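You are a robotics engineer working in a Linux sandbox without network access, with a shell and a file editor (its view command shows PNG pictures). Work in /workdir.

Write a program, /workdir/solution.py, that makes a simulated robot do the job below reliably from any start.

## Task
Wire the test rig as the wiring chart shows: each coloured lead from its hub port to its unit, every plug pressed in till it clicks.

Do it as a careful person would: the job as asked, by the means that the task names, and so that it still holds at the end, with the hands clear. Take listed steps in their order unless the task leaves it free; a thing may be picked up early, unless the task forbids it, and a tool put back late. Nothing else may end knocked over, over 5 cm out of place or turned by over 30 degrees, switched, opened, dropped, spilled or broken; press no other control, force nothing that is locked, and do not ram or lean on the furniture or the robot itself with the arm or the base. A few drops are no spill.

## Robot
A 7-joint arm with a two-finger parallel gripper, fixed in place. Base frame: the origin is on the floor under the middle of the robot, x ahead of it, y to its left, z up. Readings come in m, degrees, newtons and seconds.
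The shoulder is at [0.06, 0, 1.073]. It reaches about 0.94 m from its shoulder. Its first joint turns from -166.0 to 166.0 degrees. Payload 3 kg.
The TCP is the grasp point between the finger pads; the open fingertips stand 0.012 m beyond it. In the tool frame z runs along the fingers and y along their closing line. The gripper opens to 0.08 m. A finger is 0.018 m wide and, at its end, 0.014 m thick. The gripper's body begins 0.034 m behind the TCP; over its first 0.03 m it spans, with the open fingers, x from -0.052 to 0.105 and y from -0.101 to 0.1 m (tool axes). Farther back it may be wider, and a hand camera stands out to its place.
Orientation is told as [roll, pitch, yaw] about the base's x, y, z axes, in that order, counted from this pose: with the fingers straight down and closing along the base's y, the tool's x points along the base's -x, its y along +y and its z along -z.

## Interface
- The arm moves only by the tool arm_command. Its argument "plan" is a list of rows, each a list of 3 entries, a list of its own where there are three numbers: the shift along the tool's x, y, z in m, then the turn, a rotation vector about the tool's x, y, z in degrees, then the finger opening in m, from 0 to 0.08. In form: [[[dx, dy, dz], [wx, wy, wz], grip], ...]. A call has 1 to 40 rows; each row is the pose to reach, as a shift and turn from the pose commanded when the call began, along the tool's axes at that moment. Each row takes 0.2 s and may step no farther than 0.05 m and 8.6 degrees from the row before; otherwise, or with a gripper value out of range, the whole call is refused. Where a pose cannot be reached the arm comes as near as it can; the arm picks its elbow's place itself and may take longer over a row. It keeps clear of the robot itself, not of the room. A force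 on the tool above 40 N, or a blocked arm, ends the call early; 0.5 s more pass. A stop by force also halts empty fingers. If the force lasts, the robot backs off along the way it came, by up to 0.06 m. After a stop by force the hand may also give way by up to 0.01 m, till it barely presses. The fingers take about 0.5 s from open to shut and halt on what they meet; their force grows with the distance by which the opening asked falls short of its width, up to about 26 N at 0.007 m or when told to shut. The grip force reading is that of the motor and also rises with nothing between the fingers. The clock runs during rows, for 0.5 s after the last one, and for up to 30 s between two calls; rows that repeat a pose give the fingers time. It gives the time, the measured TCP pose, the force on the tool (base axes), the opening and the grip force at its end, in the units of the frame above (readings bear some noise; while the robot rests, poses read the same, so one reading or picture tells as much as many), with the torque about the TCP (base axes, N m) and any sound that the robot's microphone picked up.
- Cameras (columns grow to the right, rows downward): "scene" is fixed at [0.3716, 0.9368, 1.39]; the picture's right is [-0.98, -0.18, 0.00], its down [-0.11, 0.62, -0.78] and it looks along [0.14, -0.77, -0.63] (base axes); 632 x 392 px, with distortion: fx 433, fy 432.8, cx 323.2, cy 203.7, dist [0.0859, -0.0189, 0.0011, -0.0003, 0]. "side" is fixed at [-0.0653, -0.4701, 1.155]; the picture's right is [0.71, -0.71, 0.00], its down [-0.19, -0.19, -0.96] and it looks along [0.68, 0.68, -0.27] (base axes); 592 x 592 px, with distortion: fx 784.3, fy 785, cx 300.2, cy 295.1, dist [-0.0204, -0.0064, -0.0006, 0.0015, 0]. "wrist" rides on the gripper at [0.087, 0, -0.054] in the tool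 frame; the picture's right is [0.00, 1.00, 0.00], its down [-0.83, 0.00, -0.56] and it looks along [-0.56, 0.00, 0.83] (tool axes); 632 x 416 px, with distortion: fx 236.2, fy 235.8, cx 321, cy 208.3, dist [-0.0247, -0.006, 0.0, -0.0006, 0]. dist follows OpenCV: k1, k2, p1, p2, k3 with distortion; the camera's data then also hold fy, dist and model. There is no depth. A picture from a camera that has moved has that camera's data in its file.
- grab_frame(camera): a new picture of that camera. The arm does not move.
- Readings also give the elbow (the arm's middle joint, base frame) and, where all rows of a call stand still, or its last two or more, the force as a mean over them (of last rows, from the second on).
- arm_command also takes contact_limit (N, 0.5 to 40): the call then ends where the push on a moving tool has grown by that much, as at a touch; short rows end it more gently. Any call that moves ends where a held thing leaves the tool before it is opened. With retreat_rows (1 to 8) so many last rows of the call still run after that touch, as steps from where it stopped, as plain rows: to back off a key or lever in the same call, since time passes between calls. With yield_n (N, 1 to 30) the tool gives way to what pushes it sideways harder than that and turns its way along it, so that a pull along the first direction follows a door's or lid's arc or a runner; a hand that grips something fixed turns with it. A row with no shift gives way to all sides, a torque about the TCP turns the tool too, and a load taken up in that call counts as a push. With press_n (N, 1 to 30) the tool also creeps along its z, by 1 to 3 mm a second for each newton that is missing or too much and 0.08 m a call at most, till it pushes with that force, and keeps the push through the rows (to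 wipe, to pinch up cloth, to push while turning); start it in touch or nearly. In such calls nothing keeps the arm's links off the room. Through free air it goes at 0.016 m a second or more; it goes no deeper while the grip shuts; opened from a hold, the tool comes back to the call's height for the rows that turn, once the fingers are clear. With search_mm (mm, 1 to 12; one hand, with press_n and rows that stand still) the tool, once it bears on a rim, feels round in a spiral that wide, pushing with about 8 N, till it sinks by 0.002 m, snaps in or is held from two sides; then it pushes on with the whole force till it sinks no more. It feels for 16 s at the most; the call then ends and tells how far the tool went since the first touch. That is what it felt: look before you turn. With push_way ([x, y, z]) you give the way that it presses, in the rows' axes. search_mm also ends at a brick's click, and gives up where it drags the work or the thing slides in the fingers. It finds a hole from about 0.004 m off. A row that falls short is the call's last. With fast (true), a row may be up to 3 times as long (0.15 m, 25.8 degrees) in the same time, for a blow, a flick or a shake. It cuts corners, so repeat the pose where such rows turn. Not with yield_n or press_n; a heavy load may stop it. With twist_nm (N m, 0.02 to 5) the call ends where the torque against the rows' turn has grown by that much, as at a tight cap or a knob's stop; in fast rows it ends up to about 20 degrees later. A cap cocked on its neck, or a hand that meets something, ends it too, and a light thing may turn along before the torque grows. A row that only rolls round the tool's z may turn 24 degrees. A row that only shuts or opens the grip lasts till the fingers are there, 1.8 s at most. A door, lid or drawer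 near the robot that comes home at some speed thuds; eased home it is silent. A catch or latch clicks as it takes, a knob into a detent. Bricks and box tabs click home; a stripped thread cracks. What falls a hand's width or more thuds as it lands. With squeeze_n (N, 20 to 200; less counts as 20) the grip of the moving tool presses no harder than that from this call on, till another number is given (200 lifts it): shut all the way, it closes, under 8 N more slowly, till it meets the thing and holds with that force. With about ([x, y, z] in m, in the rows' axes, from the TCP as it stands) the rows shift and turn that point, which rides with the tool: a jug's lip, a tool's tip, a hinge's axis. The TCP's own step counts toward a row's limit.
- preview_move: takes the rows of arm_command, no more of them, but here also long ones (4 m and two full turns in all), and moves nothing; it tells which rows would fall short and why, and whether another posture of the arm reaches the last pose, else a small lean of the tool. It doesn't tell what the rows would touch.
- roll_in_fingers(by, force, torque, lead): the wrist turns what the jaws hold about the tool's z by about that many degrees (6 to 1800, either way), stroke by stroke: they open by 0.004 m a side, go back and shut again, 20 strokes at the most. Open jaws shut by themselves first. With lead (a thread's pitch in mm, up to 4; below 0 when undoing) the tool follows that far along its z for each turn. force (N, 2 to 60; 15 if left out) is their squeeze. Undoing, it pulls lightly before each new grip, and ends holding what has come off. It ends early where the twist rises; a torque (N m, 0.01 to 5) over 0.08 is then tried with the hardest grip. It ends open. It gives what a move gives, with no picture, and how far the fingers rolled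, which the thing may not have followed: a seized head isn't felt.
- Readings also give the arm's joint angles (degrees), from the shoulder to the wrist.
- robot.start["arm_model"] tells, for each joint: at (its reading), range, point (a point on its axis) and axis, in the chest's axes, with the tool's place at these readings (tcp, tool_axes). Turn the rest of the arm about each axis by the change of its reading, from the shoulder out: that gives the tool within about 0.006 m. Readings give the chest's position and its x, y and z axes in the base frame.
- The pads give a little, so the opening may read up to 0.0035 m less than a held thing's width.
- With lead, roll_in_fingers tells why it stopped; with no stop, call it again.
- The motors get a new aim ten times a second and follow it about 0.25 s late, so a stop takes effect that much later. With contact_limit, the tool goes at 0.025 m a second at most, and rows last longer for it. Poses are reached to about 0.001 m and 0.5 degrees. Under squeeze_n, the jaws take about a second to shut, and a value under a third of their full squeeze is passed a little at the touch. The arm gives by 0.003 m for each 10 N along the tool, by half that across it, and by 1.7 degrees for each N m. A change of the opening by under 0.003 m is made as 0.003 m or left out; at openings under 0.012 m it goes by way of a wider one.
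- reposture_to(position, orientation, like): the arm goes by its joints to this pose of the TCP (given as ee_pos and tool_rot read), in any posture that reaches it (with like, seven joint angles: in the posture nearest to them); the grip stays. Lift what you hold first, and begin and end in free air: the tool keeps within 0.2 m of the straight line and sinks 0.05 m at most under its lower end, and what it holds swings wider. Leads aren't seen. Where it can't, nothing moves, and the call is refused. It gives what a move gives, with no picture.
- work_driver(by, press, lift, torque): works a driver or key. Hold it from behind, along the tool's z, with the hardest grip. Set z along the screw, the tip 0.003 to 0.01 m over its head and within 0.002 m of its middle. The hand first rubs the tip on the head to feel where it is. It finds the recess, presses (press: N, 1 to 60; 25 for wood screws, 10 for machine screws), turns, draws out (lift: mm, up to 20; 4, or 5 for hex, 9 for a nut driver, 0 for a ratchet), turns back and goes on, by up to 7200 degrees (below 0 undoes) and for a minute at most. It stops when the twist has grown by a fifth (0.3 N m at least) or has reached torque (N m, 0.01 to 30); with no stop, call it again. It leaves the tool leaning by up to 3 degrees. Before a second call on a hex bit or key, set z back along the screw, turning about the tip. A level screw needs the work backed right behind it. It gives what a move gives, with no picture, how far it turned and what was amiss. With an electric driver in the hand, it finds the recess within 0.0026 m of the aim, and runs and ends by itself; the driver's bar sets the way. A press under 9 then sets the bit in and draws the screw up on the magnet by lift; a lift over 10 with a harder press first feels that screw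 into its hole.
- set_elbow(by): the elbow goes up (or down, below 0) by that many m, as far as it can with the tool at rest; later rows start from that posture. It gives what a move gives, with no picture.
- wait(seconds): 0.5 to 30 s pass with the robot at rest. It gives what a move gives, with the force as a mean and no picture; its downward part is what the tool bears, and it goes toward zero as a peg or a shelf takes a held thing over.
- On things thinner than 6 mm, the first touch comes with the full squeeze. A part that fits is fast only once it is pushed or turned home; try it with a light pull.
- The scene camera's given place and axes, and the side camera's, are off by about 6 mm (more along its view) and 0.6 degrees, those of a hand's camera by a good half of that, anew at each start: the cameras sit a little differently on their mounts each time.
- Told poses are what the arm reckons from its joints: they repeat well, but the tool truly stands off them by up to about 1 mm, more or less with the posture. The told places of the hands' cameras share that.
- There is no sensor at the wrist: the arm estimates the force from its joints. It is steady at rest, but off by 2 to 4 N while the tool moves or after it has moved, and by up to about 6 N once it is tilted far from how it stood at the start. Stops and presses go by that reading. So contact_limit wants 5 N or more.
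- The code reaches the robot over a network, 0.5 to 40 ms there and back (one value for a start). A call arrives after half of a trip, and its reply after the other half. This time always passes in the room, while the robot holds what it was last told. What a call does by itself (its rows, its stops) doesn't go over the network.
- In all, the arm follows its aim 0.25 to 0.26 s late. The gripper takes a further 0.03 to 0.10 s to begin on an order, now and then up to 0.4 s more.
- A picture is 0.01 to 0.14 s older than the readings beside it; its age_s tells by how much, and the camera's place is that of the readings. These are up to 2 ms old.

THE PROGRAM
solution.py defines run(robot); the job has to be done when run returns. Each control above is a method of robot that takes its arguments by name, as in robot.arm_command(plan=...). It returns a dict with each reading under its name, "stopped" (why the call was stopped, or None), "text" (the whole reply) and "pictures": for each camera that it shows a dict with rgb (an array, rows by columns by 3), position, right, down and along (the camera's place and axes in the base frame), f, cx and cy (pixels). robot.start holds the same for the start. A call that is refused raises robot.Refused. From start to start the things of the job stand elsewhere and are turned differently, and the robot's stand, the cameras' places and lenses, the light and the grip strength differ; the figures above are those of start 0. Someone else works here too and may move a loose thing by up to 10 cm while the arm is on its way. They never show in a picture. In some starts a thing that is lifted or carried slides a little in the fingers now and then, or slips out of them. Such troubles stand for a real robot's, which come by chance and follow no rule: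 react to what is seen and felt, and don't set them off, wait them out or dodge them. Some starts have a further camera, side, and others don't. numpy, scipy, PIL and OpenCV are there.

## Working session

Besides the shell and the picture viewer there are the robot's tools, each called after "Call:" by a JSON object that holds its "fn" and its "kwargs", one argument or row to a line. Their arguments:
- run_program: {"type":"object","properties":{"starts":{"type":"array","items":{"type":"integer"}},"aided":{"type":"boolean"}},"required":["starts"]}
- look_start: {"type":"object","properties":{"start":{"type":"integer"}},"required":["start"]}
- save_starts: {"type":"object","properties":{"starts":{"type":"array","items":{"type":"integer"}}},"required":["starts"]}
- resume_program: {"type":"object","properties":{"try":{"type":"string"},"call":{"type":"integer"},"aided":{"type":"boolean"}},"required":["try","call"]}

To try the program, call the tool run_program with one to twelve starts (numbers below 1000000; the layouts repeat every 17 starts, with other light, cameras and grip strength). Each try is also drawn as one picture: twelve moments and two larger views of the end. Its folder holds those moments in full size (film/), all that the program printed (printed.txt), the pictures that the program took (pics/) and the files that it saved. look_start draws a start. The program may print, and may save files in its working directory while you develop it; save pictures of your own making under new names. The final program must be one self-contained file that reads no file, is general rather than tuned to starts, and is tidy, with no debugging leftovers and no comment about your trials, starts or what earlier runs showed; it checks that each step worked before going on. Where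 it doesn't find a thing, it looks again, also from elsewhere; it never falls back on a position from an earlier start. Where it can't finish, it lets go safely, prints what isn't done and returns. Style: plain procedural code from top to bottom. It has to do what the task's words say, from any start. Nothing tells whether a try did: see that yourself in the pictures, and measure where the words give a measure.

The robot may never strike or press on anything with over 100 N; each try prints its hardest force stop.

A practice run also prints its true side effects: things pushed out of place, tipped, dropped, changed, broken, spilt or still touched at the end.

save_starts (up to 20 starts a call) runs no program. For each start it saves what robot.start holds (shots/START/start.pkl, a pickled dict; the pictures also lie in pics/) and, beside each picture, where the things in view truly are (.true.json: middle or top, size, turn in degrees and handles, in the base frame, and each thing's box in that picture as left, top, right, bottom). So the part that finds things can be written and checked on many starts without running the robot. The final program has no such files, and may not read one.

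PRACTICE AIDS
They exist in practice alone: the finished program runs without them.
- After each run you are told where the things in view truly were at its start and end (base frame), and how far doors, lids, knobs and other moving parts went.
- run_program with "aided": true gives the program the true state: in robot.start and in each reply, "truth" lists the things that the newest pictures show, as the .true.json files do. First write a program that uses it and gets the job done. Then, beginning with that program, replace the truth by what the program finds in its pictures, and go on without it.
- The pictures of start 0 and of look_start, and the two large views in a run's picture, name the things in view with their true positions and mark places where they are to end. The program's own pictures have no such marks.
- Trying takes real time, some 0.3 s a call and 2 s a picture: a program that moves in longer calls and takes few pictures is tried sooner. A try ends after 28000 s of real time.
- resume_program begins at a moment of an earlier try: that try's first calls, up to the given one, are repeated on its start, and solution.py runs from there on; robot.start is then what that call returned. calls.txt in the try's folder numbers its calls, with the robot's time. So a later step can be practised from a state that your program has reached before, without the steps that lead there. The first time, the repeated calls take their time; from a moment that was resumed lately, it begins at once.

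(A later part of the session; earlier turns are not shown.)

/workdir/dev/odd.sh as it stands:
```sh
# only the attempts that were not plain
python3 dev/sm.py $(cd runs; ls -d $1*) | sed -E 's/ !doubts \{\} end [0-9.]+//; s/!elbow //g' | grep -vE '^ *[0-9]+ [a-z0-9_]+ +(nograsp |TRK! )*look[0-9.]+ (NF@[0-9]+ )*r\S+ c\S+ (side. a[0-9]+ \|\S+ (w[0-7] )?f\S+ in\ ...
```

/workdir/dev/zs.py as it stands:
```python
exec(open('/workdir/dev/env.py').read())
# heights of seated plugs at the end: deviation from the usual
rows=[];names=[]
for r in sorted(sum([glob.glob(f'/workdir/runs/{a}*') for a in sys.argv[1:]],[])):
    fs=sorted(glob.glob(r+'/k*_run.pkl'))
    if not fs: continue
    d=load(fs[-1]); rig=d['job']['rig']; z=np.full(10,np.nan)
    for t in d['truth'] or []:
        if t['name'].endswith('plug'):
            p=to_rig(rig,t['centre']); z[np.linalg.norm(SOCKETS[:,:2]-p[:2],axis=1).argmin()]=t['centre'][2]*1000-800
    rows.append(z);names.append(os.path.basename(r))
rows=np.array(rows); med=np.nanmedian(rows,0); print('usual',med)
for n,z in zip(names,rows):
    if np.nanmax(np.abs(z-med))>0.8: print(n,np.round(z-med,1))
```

Call:
{"fn": "run_program", "kwargs": {
  "starts": [300,301,302,303,304,305,306,307,308,309,310,311],
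  "aided": true
}}

```text
start 300: the program ran to its end; ended at 598 s after 430 calls; force stops 0; side effects: none; picture: runs/033_start300/film.png
truly, at the start (base frame, m): red lead middle [0.76, 0.093, 0.757]; red plug middle [0.782, 0.193, 0.76], turned 180.0 degrees; red plug middle [0.738, 0.194, 0.76], turned 180.0 degrees; yellow lead middle [0.514, 0.095, 0.757]; yellow plug middle [0.536, 0.196, 0.76], turned 180.0 degrees; yellow plug middle [0.492, 0.197, 0.76], turned 180.0 degrees; green lead middle [0.842, 0.093, 0.757]; green plug middle [0.864, 0.195, 0.76], turned 180.0 degrees; green plug middle [0.82, 0.195, 0.76], turned 180.0 degrees; white lead middle [0.596, 0.094, 0.757]; white plug middle [0.618, 0.197, 0.76], turned 180.0 degrees; white plug middle [0.574, 0.197, 0.76], turned 180.0 degrees; blue lead middle [0.678, 0.094, 0.757]; blue plug middle [0.7, 0.194, 0.759], turned 180.0 degrees; blue plug middle [0.656, 0.194, 0.759], turned 180.0 degrees; leads tray middle [0.678, 0.117, 0.77], turned 180.0 degrees
truly, at the end (base frame, m): red lead middle [0.677, 0.513, 0.834]; red plug middle [0.588, 0.528, 0.807], turned 159.0 degrees; red plug middle [0.698, 0.485, 0.806], turned -85.0 degrees; yellow lead middle [0.682, 0.424, 0.829]; yellow plug middle [0.708, 0.381, 0.805], turned -85.0 degrees; yellow plug middle [0.593, 0.476, 0.804], turned 95.0 degrees; green lead middle [0.66, 0.504, 0.821]; green plug middle [0.597, 0.425, 0.805], turned 95.0 degrees; green plug middle [0.694, 0.536, 0.805], turned -85.0 degrees; white lead middle [0.689, 0.383, 0.833]; white plug middle [0.712, 0.329, 0.804], turned -55.0 degrees; white plug middle [0.602, 0.372, 0.804], turned 95.0 degrees; blue lead middle [0.694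, 0.38, 0.827]; blue plug middle [0.605, 0.32, 0.807], turned 95.0 degrees; blue plug middle [0.703, 0.433, 0.807], turned -85.0 degrees; test rig middle [0.675, 0.431, 0.785], turned -85.0 degrees

start 301: the program ran to its end; ended at 627 s after 425 calls; force stops 0; side effects: none; picture: runs/033_start301/film.png
truly, at the start (base frame, m): red lead middle [0.709, 0.041, 0.757]; red plug middle [0.729, 0.142, 0.76], turned -179.0 degrees; red plug middle [0.685, 0.141, 0.76], turned -179.0 degrees; yellow lead middle [0.463, 0.037, 0.757]; yellow plug middle [0.483, 0.139, 0.76], turned -179.0 degrees; yellow plug middle [0.439, 0.138, 0.76], turned -179.0 degrees; green lead middle [0.791, 0.043, 0.757]; green plug middle [0.811, 0.145, 0.76], turned -179.0 degrees; green plug middle [0.767, 0.144, 0.76], turned -179.0 degrees; white lead middle [0.545, 0.038, 0.757]; white plug middle [0.565, 0.141, 0.76], turned -179.0 degrees; white plug middle [0.521, 0.14, 0.76], turned -179.0 degrees; blue lead middle [0.626, 0.04, 0.757]; blue plug middle [0.647, 0.14, 0.759], turned -179.0 degrees; blue plug middle [0.603, 0.139, 0.759], turned -179.0 degrees
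truly, at the end (base frame, m): red lead middle [0.648, 0.443, 0.833]; red plug middle [0.571, 0.477, 0.807], turned 169.0 degrees; red plug middle [0.667, 0.408, 0.806], turned -99.0 degrees; yellow lead middle [0.636, 0.352, 0.83]; yellow plug middle [0.65, 0.305, 0.805], turned -100.0 degrees; yellow plug middle [0.563, 0.425, 0.805], turned 80.0 degrees; green lead middle [0.645, 0.409, 0.822]; green plug middle [0.553, 0.374, 0.805], turned 81.0 degrees; green plug middle [0.676, 0.459, 0.805], turned -99.0 degrees; white lead middle [0.636, 0.311, 0.832]; white plug middle [0.642, 0.254, 0.804], turned -70.0 degrees; white plug middle [0.546, 0.323, 0.804], turned 76.0 degrees; blue lead middle [0.631, 0.307, 0.821]; blue plug middle [0.536, 0.271, 0.808], turned 80.0 degrees; blue plug middle [0.659, 0.356, 0.807], turned -100.0 degrees; test rig middle [0.631, 0.361, 0.785], turned -100.0 degrees

start 302: the program ran to its end; ended at 587 s after 410 calls; force stops 0; side effects: none; picture: runs/033_start302/film.png
truly, at the start (base frame, m): red lead middle [0.621, 0.134, 0.757]; red plug middle [0.646, 0.233, 0.76], turned 178.0 degrees; red plug middle [0.602, 0.235, 0.76], turned 178.0 degrees; yellow lead middle [0.375, 0.142, 0.757]; yellow plug middle [0.401, 0.243, 0.76], turned 178.0 degrees; yellow plug middle [0.357, 0.244, 0.76], turned 178.0 degrees; green lead middle [0.703, 0.131, 0.757]; green plug middle [0.728, 0.232, 0.76], turned 178.0 degrees; green plug middle [0.684, 0.234, 0.76], turned 178.0 degrees; white lead middle [0.457, 0.139, 0.757]; white plug middle [0.482, 0.241, 0.76], turned 178.0 degrees; white plug middle [0.439, 0.242, 0.76], turned 178.0 degrees; blue lead middle [0.539, 0.137, 0.757]; blue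 plug middle [0.564, 0.236, 0.759], turned 178.0 degrees; blue plug middle [0.52, 0.237, 0.759], turned 178.0 degrees; test rig middle [0.537, 0.49, 0.785], turned -61.0 degrees
truly, at the end (base frame, m): red lead middle [0.499, 0.563, 0.834]; red plug middle [0.417, 0.543, 0.807], turned -151.0 degrees; red plug middle [0.536, 0.549, 0.807], turned -61.0 degrees; yellow lead middle [0.519, 0.508, 0.841]; yellow plug middle [0.586, 0.458, 0.805], turned -61.0 degrees; yellow plug middle [0.443, 0.498, 0.805], turned 119.0 degrees; green lead middle [0.523, 0.536, 0.828]; green plug middle [0.468, 0.453, 0.805], turned 119.0 degrees; green plug middle [0.511, 0.595, 0.805], turned -61.0 degrees; white lead middle [0.579, 0.455, 0.836]; white plug middle [0.612, 0.413, 0.804], turned -31.0 degrees; white plug middle [0.494, 0.407, 0.804], turned 119.0 degrees; blue lead middle [0.525, 0.459, 0.819]; blue plug middle [0.518, 0.36, 0.807], turned -61.0 degrees; blue plug middle [0.561, 0.503, 0.807], turned -59.0 degrees; test rig middle [0.537, 0.49, 0.785], turned -61.0 degrees

start 303: the program ran to its end; ended at 611 s after 438 calls; force stops 0; side effects: none; picture: runs/033_start303/film.png
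truly, at the start (base frame, m): red lead middle [0.761, 0.103, 0.757]; red plug middle [0.775, 0.205, 0.76], turned -175.0 degrees; red plug middle [0.731, 0.201, 0.76], turned -175.0 degrees; yellow lead middle [0.516, 0.082, 0.757]; yellow plug middle [0.529, 0.185, 0.76], turned -175.0 degrees; yellow plug middle [0.485, 0.181, 0.76], turned -175.0 degrees; green lead middle [0.843, 0.11, 0.757]; green plug middle [0.856, 0.214, 0.76], turned -175.0 degrees; green plug middle [0.812, 0.21, 0.76], turned -175.0 degrees; white lead middle [0.598, 0.089, 0.757]; white plug middle [0.611, 0.193, 0.76], turned -175.0 degrees; white plug middle [0.567, 0.189, 0.76], turned -175.0 degrees; blue lead middle [0.679, 0.096, 0.757]; blue plug middle [0.693, 0.197, 0.759], turned -175.0 degrees; blue plug middle [0.649, 0.194, 0.759], turned -175.0 degrees
truly, at the end (base frame, m): red lead middle [0.69, 0.515, 0.831]; red plug middle [0.605, 0.528, 0.807], turned 100.0 degrees; red plug middle [0.717, 0.488, 0.806], turned -83.0 degrees; yellow lead middle [0.701, 0.427, 0.83]; yellow plug middle [0.728, 0.385, 0.805], turned -84.0 degrees; yellow plug middle [0.612, 0.476, 0.805], turned 96.0 degrees; green lead middle [0.7, 0.478, 0.828]; green plug middle [0.617, 0.425, 0.805], turned 96.0 degrees; green plug middle [0.711, 0.54, 0.805], turned -84.0 degrees; white lead middle [0.709, 0.385, 0.833]; white plug middle [0.734, 0.333, 0.804], turned -53.0 degrees; white plug middle [0.623, 0.373, 0.804], turned 97.0 degrees; blue lead middle [0.718, 0.385, 0.827]; blue plug middle [0.628, 0.321, 0.807], turned 97.0 degrees; blue plug middle [0.722, 0.438, 0.808], turned -84.0 degrees; test rig middle [0.695, 0.433, 0.785], turned -84.0 degrees

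start 304: the program ran to its end; ended at 561 s after 399 calls; force stops 0; side effects: none; picture: runs/033_start304/film.png
truly, at the start (base frame, m): red lead middle [0.708, 0.067, 0.757]; red plug middle [0.732, 0.167, 0.76], turned 179.0 degrees; red plug middle [0.688, 0.167, 0.76], turned 179.0 degrees; yellow lead middle [0.462, 0.071, 0.757]; yellow plug middle [0.486, 0.172, 0.76], turned 179.0 degrees; yellow plug middle [0.442, 0.173, 0.76], turned 179.0 degrees; green lead middle [0.79, 0.066, 0.757]; green plug middle [0.814, 0.167, 0.76], turned 179.0 degrees; green plug middle [0.77, 0.168, 0.76], turned 179.0 degrees; white lead middle [0.544, 0.069, 0.757]; white plug middle [0.568, 0.172, 0.76], turned 179.0 degrees; white plug middle [0.524, 0.172, 0.76], turned 179.0 degrees; blue lead middle [0.626, 0.068, 0.757]; blue plug middle [0.65, 0.168, 0.759], turned 179.0 degrees; blue plug middle [0.606, 0.168, 0.759], turned 179.0 degrees; leads tray middle [0.626, 0.092, 0.77], turned 179.0 degrees
truly, at the end (base frame, m): red lead middle [0.689, 0.492, 0.835]; red plug middle [0.619, 0.54, 0.806], turned -159.0 degrees; red plug middle [0.694, 0.449, 0.806], turned -114.0 degrees; yellow lead middle [0.65, 0.409, 0.827]; yellow plug middle [0.651, 0.354, 0.805], turned -114.0 degrees; yellow plug middle [0.597, 0.493, 0.805], turned 66.0 degrees; green lead middle [0.685, 0.463, 0.827]; green plug middle [0.575, 0.445, 0.805], turned 66.0 degrees; green plug middle [0.716, 0.496, 0.805], turned -114.0 degrees; white lead middle [0.644, 0.355, 0.837]; white plug middle [0.63, 0.306, 0.804], turned -85.0 degrees; white plug middle [0.555, 0.397, 0.804], turned 65.0 degrees; blue lead middle [0.627, 0.383, 0.816]; blue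 plug middle [0.533, 0.35, 0.807], turned -114.0 degrees; blue plug middle [0.673, 0.401, 0.807], turned -114.0 degrees; test rig middle [0.647, 0.413, 0.785], turned -114.0 degrees

start 305: the program ran to its end; ended at 608 s after 427 calls; force stops 0; side effects: none; picture: runs/033_start305/film.png
truly, at the start (base frame, m): red lead middle [0.764, 0.015, 0.757]; red plug middle [0.785, 0.116, 0.76], turned -179.0 degrees; red plug middle [0.741, 0.115, 0.76], turned -179.0 degrees; yellow lead middle [0.519, 0.012, 0.757]; yellow plug middle [0.539, 0.114, 0.76], turned -179.0 degrees; yellow plug middle [0.495, 0.114, 0.76], turned -179.0 degrees; green lead middle [0.847, 0.017, 0.757]; green plug middle [0.867, 0.119, 0.76], turned -179.0 degrees; green plug middle [0.823, 0.118, 0.76], turned -179.0 degrees; white lead middle [0.601, 0.013, 0.757]; white plug middle [0.621, 0.116, 0.76], turned -179.0 degrees; white plug middle [0.577, 0.115, 0.76], turned -179.0 degrees; blue lead middle [0.682, 0.015, 0.757]; blue plug middle [0.703, 0.115, 0.759], turned -179.0 degrees; blue plug middle [0.659, 0.114, 0.759], turned -179.0 degrees
truly, at the end (base frame, m): red lead middle [0.686, 0.431, 0.831]; red plug middle [0.6, 0.44, 0.807], turned 105.0 degrees; red plug middle [0.713, 0.405, 0.806], turned -80.0 degrees; yellow lead middle [0.702, 0.343, 0.829]; yellow plug middle [0.731, 0.303, 0.804], turned -80.0 degrees; yellow plug middle [0.609, 0.388, 0.805], turned 100.0 degrees; green lead middle [0.7, 0.408, 0.827]; green plug middle [0.617, 0.336, 0.805], turned 100.0 degrees; green plug middle [0.705, 0.457, 0.805], turned -80.0 degrees; white lead middle [0.715, 0.3, 0.833]; white plug middle [0.739, 0.251, 0.804], turned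 -50.0 degrees; white plug middle [0.626, 0.285, 0.804], turned 59.0 degrees; blue lead middle [0.716, 0.299, 0.826]; blue plug middle [0.634, 0.234, 0.807], turned 100.0 degrees; blue plug middle [0.722, 0.354, 0.807], turned -81.0 degrees; test rig middle [0.694, 0.349, 0.785], turned -80.0 degrees

start 306: the program ran to its end; ended at 571 s after 408 calls; force stops 0; side effects: none; picture: runs/033_start306/film.png
truly, at the start (base frame, m): red lead middle [0.624, 0.113, 0.757]; red plug middle [0.638, 0.215, 0.76], turned -176.0 degrees; red plug middle [0.595, 0.212, 0.76], turned -176.0 degrees; yellow lead middle [0.379, 0.096, 0.757]; yellow plug middle [0.393, 0.199, 0.76], turned -176.0 degrees; yellow plug middle [0.349, 0.195, 0.76], turned -176.0 degrees; green lead middle [0.706, 0.119, 0.757]; green plug middle [0.72, 0.223, 0.76], turned -176.0 degrees; green plug middle [0.676, 0.219, 0.76], turned -176.0 degrees; white lead middle [0.46, 0.101, 0.757]; white plug middle [0.475, 0.205, 0.76], turned -176.0 degrees; white plug middle [0.431, 0.202, 0.76], turned -176.0 degrees; blue lead middle [0.542, 0.108, 0.757]; blue plug middle [0.557, 0.209, 0.759], turned -176.0 degrees; blue plug middle [0.513, 0.205, 0.759], turned -176.0 degrees; leads tray middle [0.54, 0.131, 0.77], turned -176.0 degrees
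truly, at the end (base frame, m): red lead middle [0.573, 0.531, 0.833]; red plug middle [0.502, 0.58, 0.807], turned 159.0 degrees; red plug middle [0.583, 0.493, 0.807], turned -110.0 degrees; yellow lead middle [0.542, 0.446, 0.83]; yellow plug middle [0.547, 0.396, 0.805], turned -111.0 degrees; yellow plug middle [0.485, 0.53, 0.805], turned 69.0 degrees; green lead middle [0.571, 0.499, 0.825]; green plug middle [0.465, 0.481, 0.805], turned 70.0 degrees; green plug middle [0.602, 0.542, 0.805], turned -111.0 degrees; white lead middle [0.535, 0.405, 0.832]; white plug middle [0.529, 0.347, 0.804], turned -80.0 degrees; white plug middle [0.448, 0.433, 0.804], turned 69.0 degrees; blue lead middle [0.534, 0.401, 0.826]; blue plug middle [0.428, 0.385, 0.807], turned 69.0 degrees; blue plug middle [0.565, 0.444, 0.807], turned -111.0 degrees; test rig middle [0.539, 0.454, 0.785], turned -111.0 degrees

start 307: the program ran to its end; ended at 572 s after 401 calls; force stops 0; side effects: none; picture: runs/033_start307/film.png
truly, at the start (base frame, m): red lead middle [0.758, -0.008, 0.757]; red plug middle [0.781, 0.092, 0.76], turned 179.0 degrees; red plug middle [0.737, 0.093, 0.76], turned 179.0 degrees; yellow lead middle [0.512, -0.004, 0.757]; yellow plug middle [0.535, 0.097, 0.76], turned 179.0 degrees; yellow plug middle [0.491, 0.098, 0.76], turned 179.0 degrees; green lead middle [0.84, -0.008, 0.757]; green plug middle [0.863, 0.093, 0.76], turned 179.0 degrees; green plug middle [0.819, 0.094, 0.76], turned 179.0 degrees; white lead middle [0.594, -0.006, 0.757]; white plug middle [0.617, 0.097, 0.76], turned 179.0 degrees; white plug middle [0.573, 0.097, 0.76], turned 179.0 degrees; blue lead middle [0.676, -0.006, 0.757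]; blue plug middle [0.699, 0.093, 0.759], turned 179.0 degrees; blue plug middle [0.655, 0.094, 0.759], turned 179.0 degrees
truly, at the end (base frame, m): red lead middle [0.664, 0.406, 0.832]; red plug middle [0.577, 0.421, 0.807], turned 139.0 degrees; red plug middle [0.688, 0.377, 0.806], turned -85.0 degrees; yellow lead middle [0.671, 0.315, 0.829]; yellow plug middle [0.696, 0.274, 0.805], turned -86.0 degrees; yellow plug middle [0.582, 0.368, 0.805], turned 95.0 degrees; green lead middle [0.676, 0.379, 0.826]; green plug middle [0.586, 0.316, 0.805], turned 95.0 degrees; green plug middle [0.683, 0.429, 0.805], turned -85.0 degrees; white lead middle [0.681, 0.271, 0.833]; white plug middle [0.701, 0.222, 0.804], turned -55.0 degrees; white plug middle [0.591, 0.265, 0.804], turned 50.0 degrees; blue lead middle [0.683, 0.272, 0.827]; blue plug middle [0.594, 0.213, 0.807], turned 95.0 degrees; blue plug middle [0.692, 0.326, 0.807], turned -85.0 degrees; test rig middle [0.664, 0.323, 0.785], turned -85.0 degrees

start 308: the program ran to its end; ended at 565 s after 401 calls; force stops 0; side effects: none; picture: runs/033_start308/film.png
truly, at the start (base frame, m): red lead middle [0.772, 0.024, 0.757]; red plug middle [0.791, 0.125, 0.76], turned -179.0 degrees; red plug middle [0.747, 0.124, 0.76], turned -179.0 degrees; yellow lead middle [0.526, 0.019, 0.757]; yellow plug middle [0.545, 0.121, 0.76], turned -179.0 degrees; yellow plug middle [0.501, 0.12, 0.76], turned -179.0 degrees; green lead middle [0.854, 0.026, 0.757]; green plug middle [0.873, 0.128, 0.76], turned -179.0 degrees; green plug middle [0.829, 0.127, 0.76], turned -179.0 degrees; white lead middle [0.608, 0.02, 0.757]; white plug middle [0.627, 0.123, 0.76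], turned -179.0 degrees; white plug middle [0.583, 0.122, 0.76], turned -179.0 degrees; blue lead middle [0.69, 0.022, 0.757]; blue plug middle [0.709, 0.123, 0.759], turned -179.0 degrees; blue plug middle [0.665, 0.122, 0.759], turned -179.0 degrees; leads tray middle [0.689, 0.046, 0.77], turned -179.0 degrees
truly, at the end (base frame, m): red lead middle [0.656, 0.421, 0.833]; red plug middle [0.568, 0.422, 0.807], turned -167.0 degrees; red plug middle [0.684, 0.396, 0.807], turned -76.0 degrees; yellow lead middle [0.668, 0.329, 0.828]; yellow plug middle [0.708, 0.295, 0.805], turned -77.0 degrees; yellow plug middle [0.581, 0.371, 0.805], turned 103.0 degrees; green lead middle [0.67, 0.393, 0.824]; green plug middle [0.593, 0.32, 0.805], turned 104.0 degrees; green plug middle [0.672, 0.447, 0.805], turned -76.0 degrees; white lead middle [0.693, 0.295, 0.83]; white plug middle [0.72, 0.244, 0.804], turned -46.0 degrees; white plug middle [0.606, 0.27, 0.804], turned 103.0 degrees; blue lead middle [0.693, 0.29, 0.821]; blue plug middle [0.616, 0.219, 0.807], turned 103.0 degrees; blue plug middle [0.696, 0.346, 0.807], turned -76.0 degrees; test rig middle [0.669, 0.339, 0.785], turned -77.0 degrees

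start 309: the program ran to its end; ended at 536 s after 381 calls; force stops 0; side effects: none; picture: runs/033_start309/film.png
truly, at the start (base frame, m): red lead middle [0.658, 0.077, 0.757]; red plug middle [0.679, 0.178, 0.76], turned -180.0 degrees; red plug middle [0.635, 0.178, 0.76], turned -180.0 degrees; yellow lead middle [0.412, 0.077, 0.757]; yellow plug middle [0.433, 0.178, 0.76], turned -180.0 degrees; yellow plug middle [0.389, 0.178, 0.76], turned -180.0 degrees; green lead middle [0.74, 0.078, 0.757]; green plug middle [0.761, 0.18, 0.76], turned -180.0 degrees; green plug middle [0.717, 0.18, 0.76], turned -180.0 degrees; white lead middle [0.494, 0.076, 0.757]; white plug middle [0.515, 0.179, 0.76], turned -180.0 degrees; white plug middle [0.471, 0.179, 0.76], turned -180.0 degrees; blue lead middle [0.576, 0.077, 0.757]; blue plug middle [0.597, 0.177, 0.759], turned -180.0 degrees; blue plug middle [0.553, 0.177, 0.759], turned -180.0 degrees; test rig middle [0.559, 0.389, 0.785], turned -100.0 degrees
truly, at the end (base frame, m): red lead middle [0.581, 0.469, 0.834]; red plug middle [0.5, 0.505, 0.807], turned 169.0 degrees; red plug middle [0.596, 0.435, 0.806], turned -100.0 degrees; yellow lead middle [0.564, 0.379, 0.83]; yellow plug middle [0.577, 0.333, 0.805], turned -100.0 degrees; yellow plug middle [0.492, 0.454, 0.805], turned 80.0 degrees; green lead middle [0.579, 0.44, 0.826]; green plug middle [0.481, 0.402, 0.805], turned 80.0 degrees; green plug middle [0.605, 0.486, 0.805], turned -100.0 degrees; white lead middle [0.565, 0.338, 0.832]; white plug middle [0.568, 0.281, 0.804], turned -71.0 degrees; white plug middle [0.473, 0.352, 0.804], turned 64.0 degrees; blue lead middle [0.56, 0.338, 0.821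]; blue plug middle [0.462, 0.3, 0.807], turned 80.0 degrees; blue plug middle [0.586, 0.384, 0.807], turned -100.0 degrees; test rig middle [0.559, 0.389, 0.785], turned -100.0 degrees

start 310: the program ran to its end; ended at 573 s after 414 calls; force stops 0; side effects: none; picture: runs/033_start310/film.png
truly, at the start (base frame, m): red lead middle [0.607, 0.146, 0.757]; red plug middle [0.623, 0.248, 0.76], turned -177.0 degrees; red plug middle [0.579, 0.245, 0.76], turned -177.0 degrees; yellow lead middle [0.362, 0.132, 0.757]; yellow plug middle [0.378, 0.235, 0.76], turned -177.0 degrees; yellow plug middle [0.334, 0.232, 0.76], turned -177.0 degrees; green lead middle [0.689, 0.151, 0.757]; green plug middle [0.705, 0.254, 0.76], turned -177.0 degrees; green plug middle [0.661, 0.251, 0.76], turned -177.0 degrees; white lead middle [0.443, 0.137, 0.757]; white plug middle [0.459, 0.24, 0.76], turned -177.0 degrees; white plug middle [0.415, 0.238, 0.76], turned -177.0 degrees; blue lead middle [0.525, 0.142, 0.757]; blue plug middle [0.541, 0.243, 0.759], turned -177.0 degrees; blue plug middle [0.497, 0.24, 0.759], turned -177.0 degrees; leads tray middle [0.524, 0.165, 0.77], turned -177.0 degrees
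truly, at the end (base frame, m): red lead middle [0.561, 0.576, 0.833]; red plug middle [0.485, 0.611, 0.807], turned 168.0 degrees; red plug middle [0.579, 0.539, 0.806], turned -101.0 degrees; yellow lead middle [0.546, 0.487, 0.83]; yellow plug middle [0.559, 0.438, 0.805], turned -101.0 degrees; yellow plug middle [0.476, 0.56, 0.805], turned 79.0 degrees; green lead middle [0.529, 0.593, 0.82]; green plug middle [0.465, 0.509, 0.805], turned -101.0 degrees; green plug middle [0.589, 0.591, 0.804], turned -101.0 degrees; white lead middle [0.536, 0.439, 0.833]; white plug middle [0.549, 0.386, 0.804], turned -71.0 degrees; white plug middle [0.455, 0.458, 0.804], turned 34.0 degrees; blue lead middle [0.541, 0.44, 0.822]; blue plug middle [0.444, 0.407, 0.808], turned 79.0 degrees; blue plug middle [0.569, 0.488, 0.807], turned -100.0 degrees; test rig middle [0.542, 0.494, 0.785], turned -101.0 degrees

start 311: the program ran to its end; ended at 542 s after 381 calls; force stops 0; side effects: none; picture: runs/033_start311/film.png
truly, at the start (base frame, m): red lead middle [0.671, 0.007, 0.757]; red plug middle [0.689, 0.108, 0.76], turned -178.0 degrees; red plug middle [0.645, 0.106, 0.76], turned -178.0 degrees; yellow lead middle [0.425, -0.002, 0.757]; yellow plug middle [0.443, 0.1, 0.76], turned -178.0 degrees; yellow plug middle [0.399, 0.098, 0.76], turned -178.0 degrees; green lead middle [0.753, 0.01, 0.757]; green plug middle [0.771, 0.113, 0.76], turned -178.0 degrees; green plug middle [0.727, 0.111, 0.76], turned -178.0 degrees; white lead middle [0.507, 0.001, 0.757]; white plug middle [0.525, 0.104, 0.76], turned -178.0 degrees; white plug middle [0.481, 0.102, 0.76], turned -178.0 degrees; blue lead middle [0.589, 0.004, 0.757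]; blue plug middle [0.607, 0.105, 0.759], turned -178.0 degrees; blue plug middle [0.563, 0.103, 0.759], turned -178.0 degrees
truly, at the end (base frame, m): red lead middle [0.585, 0.413, 0.834]; red plug middle [0.505, 0.442, 0.807], turned 175.0 degrees; red plug middle [0.605, 0.38, 0.807], turned -96.0 degrees; yellow lead middle [0.577, 0.327, 0.83]; yellow plug middle [0.595, 0.276, 0.805], turned -96.0 degrees; yellow plug middle [0.5, 0.39, 0.805], turned 84.0 degrees; green lead middle [0.564, 0.419, 0.81]; green plug middle [0.495, 0.338, 0.805], turned -95.0 degrees; green plug middle [0.611, 0.432, 0.804], turned -95.0 degrees; white lead middle [0.577, 0.278, 0.833]; white plug middle [0.59, 0.224, 0.804], turned -65.0 degrees; white plug middle [0.49, 0.287, 0.804], turned 39.0 degrees; blue lead middle [0.576, 0.276, 0.821]; blue plug middle [0.483, 0.235, 0.808], turned 84.0 degrees; blue plug middle [0.6, 0.328, 0.807], turned -96.0 degrees; test rig middle [0.573, 0.331, 0.785], turned -96.0 degrees
```

```bash
cd /workdir; python3 dev/zs.py 033; sh dev/odd.sh 033; cat runs/033_*/printed.txt
```

```text
usual [7. 5. 5. 4. 7. 5. 6. 7. 5. 4.]
033_start300 [ 0. -1.  0.  0.  0.  0.  0.  0.  0.  0.]
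033_start301 [0. 0. 0. 0. 1. 0. 0. 0. 0. 0.]
033_start302 [0. 0. 0. 0. 0. 0. 1. 0. 0. 0.]
033_start303 [0. 0. 0. 0. 0. 0. 0. 1. 0. 0.]
033_start304 [-1.  0.  0.  0.  0.  0.  0.  0.  0.  0.]
033_start305 [ 0.  0.  0.  0.  0.  0.  0.  0. -1.  0.]
033_start306 [0. 0. 0. 0. 0. 0. 1. 0. 0. 0.]
033_start308 [0. 0. 0. 0. 0. 0. 1. 0. 0. 0.]
033_start310 [ 0.  0.  0.  0.  1. -1.  0.  0.  0.  0.]
033_start311 [ 0.  0.  0.  0.  1. -1.  1.  0.  0.  0.]
# 033_start300
 144 green5_144 look0.74 r0.0 c1.2 side1 a44 |0/28 w3 f-3.1 f-0.2 in(0,0) <snap11> R
# 033_start301
 133 green5_133 look0.88 r-0.0 c1.2 side1 a44 NF@167 NF@173
 580 white3_580 look0.79 r0.79 c-0.0 side1 a44 |0/28 w2 f0.7 in(0,0) <snap16> !elbow
# 033_start302
  12 blue7_12   look0.46 NF@32 r0.0 c1.4 side1 a44 |0/28 w5 f-2.5 f-5.7 w4 f0.6 in(0,0) <snap10>
 540 white3_540 look0.97 r0.03 c0.8 side1 a50 |0/28 w0 f0.0 in(0,0) <snap11> !doubts {5: -0.05} end 586.6
# 033_start303
 302 red0_302   look0.85 NF@315 r0.41 c0.6 side1 a45 |0/28 w8 f2.3 w9 f0.2 in(0,-1) <snap17> R
# 033_start304
 388 yellow1_388 look0.77 r0.07 c0.9 side1 a59 NF@403
# 033_start305
 315 red0_315   look0.80 NF@328 r-0.67 c0.3 side1 a45 |0/28 w9 f1.1 in(0,0) <snap15> R
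# 033_start306
 520 white3_520 look0.81 r0.3 c-0.1 side1 a44 |0/28 w3 f1.2 in(0,0) <snap22> R !doubts {2: -0.0} end 570.8
# 033_start307
 525 white3_525 look0.87 r-0.11 c0.0 side1 a45 |0/28 w1 f0.0 in(0,0) <snap13> !elbow
# 033_start308
 330 yellow8_330 look0.74 r-0.0 c1.3 side1 a44 |0/28 w5 f-2.7 f0.4 in(0,0) <snap15> R
# 033_start309
 489 white3_489 look0.80 r0.27 c0.0 side1 a44 |0/28 w3 f0.7 in(0,0) <snap18> !doubts {2: 0.11} end 536.2
# 033_start310
 516 white3_516 look0.77 r0.38 c0.8 side1 a59 |0/28 w3 f0.1 in(0,-1) <snap18> !doubts {2: 0.1, 1: -0.08} end 573.1
# 033_start311
 495 white3_495 look0.89 r0.06 c-0.0 side1 a44 |0/28 w3 f0.7 in(0,0) <snap16> !doubts {2: -0.1} end 541.9
```

```bash
cd /workdir && cat src/30_rig.py src/50_chart.py
```

```text
# ---------------------------------------------------------------- finding the rig

def rig_guesses(picture, top, middle=(0.5, 0.0), span=0.9, step=0.005):
    """Likely rig poses, best first: a dark bar and a row of grey blocks with a strip of wood between."""
    ticks = np.arange(-span, span, step)
    frame = np.array([middle[0], middle[1], top, 0.0])
    colours = log_colours(picture)
    warm = colours[..., 0] - colours[..., 2]
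    warm = np.minimum(warm, 3 * (colours[..., 0] - colours[..., 1]))
    warm = np.clip(warm - np.percentile(warm, 20), 0.0, 0.6)
    on_top = project(picture, level_grid(frame, ticks, ticks))
    seen = sample(np.ones_like(warm), on_top) > 0.99
    in_reach = np.linalg.norm((level_grid(frame, ticks, ticks) - SHOULDER)[..., :2], axis=-1) < 0.95
    layers = [sample(warm, project(picture, level_grid(frame, ticks, ticks, BOARD_Z))), sample(warm, on_top),
              sample(colours.mean(2), on_top)]
    layers = [np.where(seen, layer, np.median(layer[seen]) if seen.any() else 0).astype(np.float32) for layer in layers]
    half = int(0.2 / step)
    around = level_grid(np.zeros(4), *[np.arange(-half, half + 1) * step] * 2)

    def mean_over(layer, region):
        return cv2.filter2D(layer, -1, (region / region.sum()).astype(np.float32), borderType=cv2.BORDER_REPLICATE)

    found = []
    for heading in range(-96, 97, 6):
        x, y, _ = np.moveaxis(around @ about_z(heading), -1, 0)
        wide = np.abs(y) < HUB_END
        hub = wide & (x > HUB_FRONT + 0.014) & (x < HUB_BACK)
        strip = wide & (x > HUB_BACK + 0.005) & (x < UNIT_FRONT - 0.005)
        blocks = wide & (x > UNIT_FRONT) & (x < UNIT_BACK)
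        beside = (np.abs(np.abs(y) - 0.155) < 0.015) & (x > HUB_FRONT) & (x < UNIT_FRONT)
        before = wide & (np.abs(x + 0.15) < 0.015)
        wood = mean_over(layers[0], strip)
        cues = [wood - mean_over(layers[0], beside), wood - mean_over(layers[1], hub),
                wood - mean_over(layers[1], blocks),
                mean_over(layers[2], beside | before | blocks | strip) - mean_over(layers[2], hub)]
        score = np.prod(np.maximum(cues, 0), 0) * seen * in_reach
        i, j = np.unravel_index(score.argmax(), score.shape)
        found.append((score[i, j] ** 0.25, np.array([middle[0] + ticks[i], middle[1] + ticks[j], top, heading])))
    guesses = []
    for score, rig in sorted(found, key=lambda item: -item[0]):
        if score > 0.1 and all(np.linalg.norm(rig[:2] - other[:2]) > 0.04 or abs(rig[3] - other[3]) > 20 for other in guesses):
            guesses.append(rig)
    return guesses[:3]


PLAN_STEP = 0.0005
PLAN_XS, PLAN_YS = np.arange(-0.135, 0.0751, PLAN_STEP), np.arange(-0.16, 0.1601, PLAN_STEP)


def plan_view(picture, rig):
    """The sockets' plane as seen from straight above: its fine detail, and where it is in view."""
    pixels = project(picture, level_grid(rig, PLAN_XS, PLAN_YS))
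    grey = np.sqrt(picture["rgb"].astype(np.float32).mean(2) + 4)
    seen = sample(clear_of_hand(picture, 3), pixels) > 0.99
    flat = sample(grey, pixels, cv2.INTER_CUBIC) * seen
    smooth = cv2.GaussianBlur(flat, (0, 0), 6) / (cv2.GaussianBlur(seen.astype(np.float32), (0, 0), 6) + 1e-6)
    return cv2.GaussianBlur((flat - smooth) * seen, (0, 0), 1.0), seen


def plan_window(centre, half):
    i, j = int(round((centre[0] - PLAN_XS[0]) / PLAN_STEP)), int(round((centre[1] - PLAN_YS[0]) / PLAN_STEP))
    a, b = (int(round(size / PLAN_STEP)) for size in half)
    return slice(i - a, i + a + 1), slice(j - b, j + b + 1)


def roundness(detail):
    """How much each place is the middle of a small outline that looks the same when turned half round."""
    gx, gy = cv2.Sobel(detail, -1, 0, 1)[::2, ::2], cv2.Sobel(detail, -1, 1, 0)[::2, ::2]
    size = np.hypot(gx, gy)
    gx, gy = (g / (size + 2 * np.median(size) + 1e-6) for g in (gx, gy))
    votes = np.zeros((2,) + gx.shape, np.float32)
    for a in range(0, 8):
        for b in range(-9, 10):
            if a > 0 or b > 0:
                for k, g in enumerate((gx, gy)):
                    votes[k] -= np.roll(g, (a, b), (0, 1)) * np.roll(g, (-a, -b), (0, 1))
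    energy = [cv2.boxFilter(g * g, -1, (19, 15), normalize=False) / 2 + 1.5 for g in (gx, gy)]
    return np.minimum(votes[0] / energy[0], votes[1] / energy[1])


def socket_middles(picture, rig):
    """Rig-frame points where the sockets' middles appear, near where they are expected, and which were seen."""
    detail, seen = plan_view(picture, rig)
    points, good = SOCKETS.copy(), np.zeros(len(SOCKETS), bool)
    for k, socket in enumerate(SOCKETS):
        inner, outer = plan_window(socket, (0.009, 0.011)), plan_window(socket, (0.013, 0.015))
        peak, score = fine_peak(cv2.matchTemplate(detail[outer], detail[inner][::-1, ::-1].copy(), cv2.TM_CCOEFF_NORMED))
        points[k, :2] += (peak - 8) * PLAN_STEP / 2
        good[k] = score > 0.55 and seen[inner].all() and np.abs(peak - 8).max() < 7.5
    return points, good


def fit_sockets(picture, rig):
    """Lays the pattern of ten sockets on a close picture. Gives the rig pose and the picture fitted to it, or None."""
    votes = cv2.GaussianBlur(cv2.dilate(roundness(plan_view(picture, rig)[0]), np.ones((3, 3))), (0, 0), 1)
    votes = np.pad(votes, 30)
    best = (-1.0, None)
    for scale in np.arange(0.92, 1.081, 0.01):
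        for angle in np.arange(-8, 8.1, 0.5):
            spots = scale * SOCKETS @ about_z(angle).T
            index = np.round((spots[:, :2] - [PLAN_XS[0], PLAN_YS[0]]) / 0.001).astype(int) + 30
            total = sum(votes[i - 20:i + 21, j - 20:j + 21] for i, j in index)
            peak, score = fine_peak(total)
            if score > best[0]:
                best = (score, spots + np.r_[(peak - 20) * 0.001, 0])
    points, good = best[1], np.ones(len(SOCKETS), bool)
    fitted = dict(picture)
    for _ in range(3):
        pixels = project(fitted, from_rig(rig, points[good]))
        rig = least_squares(lambda r: (project(picture, from_rig(r, SOCKETS[good])) - pixels).ravel(), rig,
                            loss="soft_l1", x_scale=[1, 1, 1, 500]).x
        fit = least_squares(lambda m: np.r_[(project(picture, from_rig(rig, SOCKETS[good]), picture["mount"] + m) - pixels).ravel(),
                                            10 * m], np.zeros(6), loss="soft_l1", f_scale=0.3)
        fitted["mount"] = picture["mount"] + fit.x
        points, good = socket_middles(fitted, rig)
        if good.sum() < 6:
            return None
    errors = np.linalg.norm(points - SOCKETS, axis=1)
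    DBG('sockets', best[0], good.sum(), errors * 1000, rig)
    return (rig, fitted) if (good & (errors < 0.0006)).sum() >= 6 else None


def learn_marks(picture, rig):
    """Remembers how each socket and each half of its label look, to find the rig again by them."""
    detail, seen = plan_view(picture, rig)
    marks = []
    for socket in SOCKETS:
        for shift, half in (((0, 0), (0.009, 0.011)), ((-0.018, 0.01), (0.007, 0.011)), ((-0.018, -0.01), (0.007, 0.011))):
            centre = socket + np.r_[shift, 0]
            if seen[plan_window(centre, half)].all():
                marks.append((centre, np.array(half), detail[plan_window(centre, half)].copy()))
    return marks


def match_marks(picture, rig, marks, reach):
    """Rig-frame places of the marks that show near their expected places, and the pixels where they do."""
    detail, seen = plan_view(picture, rig)
    centres, spots = [], []
    for centre, half, patch in marks:
        if seen[plan_window(centre, half)].mean() > 0.9:
            scores = cv2.matchTemplate(detail[plan_window(centre, half + reach)], patch, cv2.TM_CCOEFF_NORMED)
            peak, score = fine_peak(scores)
            if score > 0.62:
                centres.append(centre)
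                spots.append(centre + np.r_[(peak - (len(scores) - 1) / 2) * PLAN_STEP, 0])
    if len(centres) < 4:
        return np.zeros((0, 3)), np.zeros((0, 2))
    centres, spots = np.array(centres), np.array(spots)
    agree = cv2.estimateAffinePartial2D(centres[:, :2] * 1000, spots[:, :2] * 1000, ransacReprojThreshold=1.5)[1].ravel() > 0
    return centres[agree], project(picture, from_rig(rig, spots[agree]))


def pad_edges(picture):
    """Pixels on the tips and on the backs of the two black finger pads, with the tool axis and the value that each marks."""
    place, axes = picture["tool"]
    grey = cv2.GaussianBlur(picture["rgb"].astype(np.float32).mean(2), (0, 0), 0.5)
    step = 0.0001
    ys, zs = np.arange(-0.01, 0.02, step), np.arange(-0.02, 0.028, step)
    y, z = np.meshgrid(ys, zs, indexing="ij")
    edges = []
    for side in (1, -1):
        grid = np.stack([np.full_like(y, PAD_FACE), side * (picture["opening"] / 2 + y), z], -1)
        pixels = project(picture, grid @ axes.T + place)
        face = sample(grey, pixels, cv2.INTER_CUBIC)
        level = np.log(np.maximum(face, 0) + 10)
        tip_inside, back_inside = cv2.blur(level, (20, 60)), cv2.blur(level, (130, 20))
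        rise_tip = np.roll(tip_inside, (45, -14), (0, 1)) - np.roll(tip_inside, (45, 14), (0, 1))
        rise_back = np.roll(back_inside, (-14, 85), (0, 1)) - np.roll(back_inside, (14, 85), (0, 1))
        corner = (np.minimum(rise_tip, rise_back) + 0.3 * (rise_tip + rise_back))[100:-25, 180:-25]
        i, j = np.array(np.unravel_index(corner.argmax(), corner.shape)) + [100, 180]
        if min(rise_tip[i, j], rise_back[i, j]) < 0.5:
            continue
        for axis, profile, line, value in (
                (2, face[i - 70:i - 20, j - 22:j + 23].mean(0), pixels[i - 45, j - 22:j + 23], PAD_TIP),
                (1, face[i - 18:i + 19, j - 140:j - 30].mean(1), pixels[i - 18:i + 19, j - 85],
                 side * (picture["opening"] / 2 + PAD_BACK))):
            dark = (profile[-5:].mean() - profile) / (profile[-5:].mean() - profile[:5].mean())
            at = np.clip((dark - 0.25) * 2, 0, 1).sum() - 0.5
            edges.append(([np.interp(at, np.arange(len(line)), line[:, k]) for k in (0, 1)], axis, value))
    return edges


def pad_errors(picture, edges, mount):
    """How far, in the tool frame, the seen pad edges lie from where they are."""
    place, axes = picture["tool"]
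    eye, ways = rays(dict(picture, mount=mount), [edge[0] for edge in edges])
    eye, ways = (eye - place) @ axes, ways @ axes
    points = eye + ways * ((PAD_FACE - eye[0]) / ways[:, :1])
    return np.array([point[axis] - value for point, (_, axis, value) in zip(points, edges)])


def calibrate(pictures, rig, marks, pad_weight=2000):
    """Solves for how the hand camera sits and where the rig is, from the rig's marks and the finger pads."""
    matches = [match_marks(picture, rig, marks, 0.014) for picture in pictures]
    pads = [pad_edges(picture) for picture in pictures]

    def errors(x):
        parts = [x[:3] / 0.003, x[3:6] / 0.007]
        for k, (picture, (centres, pixels), edges) in enumerate(zip(pictures, matches, pads)):
            play = x[10 + 6 * k:16 + 6 * k]
            parts += [(project(picture, from_rig(x[6:10], centres), x[:6] + play) - pixels).ravel() / 0.2,
                      play[:3] / 0.0004, play[3:] / 0.001]
            if edges:
                parts.append(pad_errors(picture, edges, x[:6]) * pad_weight)
        return np.concatenate(parts)

    fit = least_squares(errors, np.r_[np.zeros(6), rig, np.zeros(6 * len(pictures))], loss="soft_l1", f_scale=2, x_scale="jac")
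    DBG('calibrate', [len(m[0]) for m in matches], [len(p) for p in pads], fit.x[:10], 'rms', np.sqrt(np.mean(fit.fun ** 2)))
    return fit.x[:6], fit.x[6:10], [len(centres) for centres, _ in matches]


def measure_rig(job, guess):
    """Closes in on a guess, and measures both the rig and the hand camera's seat. Tells whether the rig was there."""
    overview = view(job, guess[:3], bearing(guess) - 20, -10, 0.38, 0.15)
    for rig in rig_guesses(overview, guess[2], guess[:2], 0.35)[:1]:
        middle = from_rig(rig, [-0.03, 0, 0])
        pictures = [view(job, middle, rig[3], -4, 0.18, 0.075)]
        fitted = fit_sockets(pictures[0], rig)
        if fitted:
            rig, marks = fitted[0], learn_marks(fitted[1], fitted[0])
            pictures += [view(job, middle, rig[3] + swing, -5, 0.2, 0.13) for swing in (65, -50)]
            mount, rig, counts = calibrate(pictures, rig, marks)
            if min(counts) >= 8:
                job.update(mount=mount, rig=rig, marks=marks)
                return True
    return False


def find_rig(job):
    """Tries what the fixed cameras suggest, then looks over the bench with the hand camera."""
    top = job["rig"][2]
    for camera in ("scene", "side", "scene"):
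        if camera in job["robot"].start["pictures"]:
            if any(measure_rig(job, guess) for guess in rig_guesses(look(job, camera), top)[:2]):
                return True
    return any(measure_rig(job, np.r_[about_z(way)[:2, 0] * 0.7, top, 0]) for way in (30, 0, 60, -30, -60))


def fit_marks(job, picture, rig, reach):
    """The rig pose near a given one that fits the marks in a picture, or None."""
    centres, pixels = match_marks(picture, rig, job["marks"], reach)
    if len(centres) < 5:
        return None

    def errors(x):
        return np.r_[(project(picture, from_rig(rig + np.insert(x, 2, 0), centres)) - pixels).ravel() / 0.3, x[2]]

    shift = least_squares(errors, np.zeros(3), loss="soft_l1", x_scale=[1, 1, 500]).x
    DBG('track', len(centres), shift * [1000, 1000, 1])
    return rig + np.insert(shift, 2, 0)


def track_rig(job, picture):
    """Finds the rig again in a picture, also if it has been moved. Tells whether it was seen."""
    rig = fit_marks(job, picture, job["rig"], 0.008)
    if rig is None:
        DBG('track failed')
        for guess in rig_guesses(picture, job["rig"][2], job["rig"][:2], 0.3):
            rough = fit_marks(job, picture, guess, 0.018)
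            rig = None if rough is None else fit_marks(job, picture, rough, 0.004)
            if rig is not None:
                break
    if rig is not None:
        job["rig"] = rig
    return rig is not None


# ---------------------------------------------------------------- reading the chart

def read_chart(picture, top, step=0.004):
    """Finds the chart's two rows of coloured pads. Gives its frame and each colour's (unit, hub) sockets, or None."""
    pads = []
    for colour in PLUGS:
        image = likeness(picture, colour)[0]
        blobs, ground = (cv2.morphologyEx(image, cv2.MORPH_OPEN, np.ones((size, size))) for size in (5, 17))
        pads.append(cv2.GaussianBlur(np.minimum((blobs - ground) * clear_of_hand(picture, 6), 0.7), (0, 0), 1.5))
    any_pad = np.max([pad * (0.3 if colour == "white" else 1) for colour, pad in zip(PLUGS, pads)], 0)
    eye, lens = camera_pose(picture)
    ahead = np.r_[eye[:2], top, np.degrees(np.arctan2(lens[1, 2], lens[0, 2]))]
    places = level_grid(ahead, np.arange(0.25, 0.85, step), np.arange(-0.45, 0.45, step))
    levels = {z: sample(any_pad, project(picture, places + UP * z)) for z in set(CHART_PADS[:, 2])}
    best = (-1.0, None)
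    for swing in range(-60, 61, 2):
        shifts = np.round(CHART_PADS @ about_z(swing).T / step).astype(int)
        total = sum(np.roll(levels[pad[2]], -shift[:2], (0, 1)) for pad, shift in zip(CHART_PADS, shifts))
        if total.max() > best[0]:
            best = (total.max(), np.r_[places.reshape(-1, 3)[total.argmax()], ahead[3] + swing])
    pixels = project(picture, from_rig(best[1], CHART_PADS)).reshape(2, 5, 2)
    shown = np.array([sample(cv2.dilate(pad, np.ones((3, 3))), pixels) for pad in pads])
    white = list(PLUGS).index("white")
    shown[white] = np.maximum(shown[white] - 2 * np.delete(shown, white, 0).max(0), 0)
    columns = shown.argmax(2)
    ranked = np.sort(shown, 2)
    DBG('chart', best, ranked[..., -1].min(), (ranked[..., -2] / (ranked[..., -1] + 1e-6)).max())
    if (ranked[..., -1] < 0.08 + 1.5 * ranked[..., -2]).any() or any(len(set(row)) < 5 for row in columns.T):
        return None
    return best[1], {colour: (5 + int(at_unit), int(at_hub)) for colour, (at_hub, at_unit) in zip(PLUGS, columns)}


def find_chart(job):
    """Looks about from over the rig until the chart is read."""
    for swing, back in ((-35, 0.15), (-45, 0.05), (-15, 0.1), (15, 0.15), (-70, 0.15), (50, 0.15)):
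        rig = job["rig"]
        found = read_chart(view(job, rig[:3], bearing(rig) + swing, 28, 0.27, back), rig[2])
        if found:
            job["chart"], job["wiring"] = found
            return True
    return False
```

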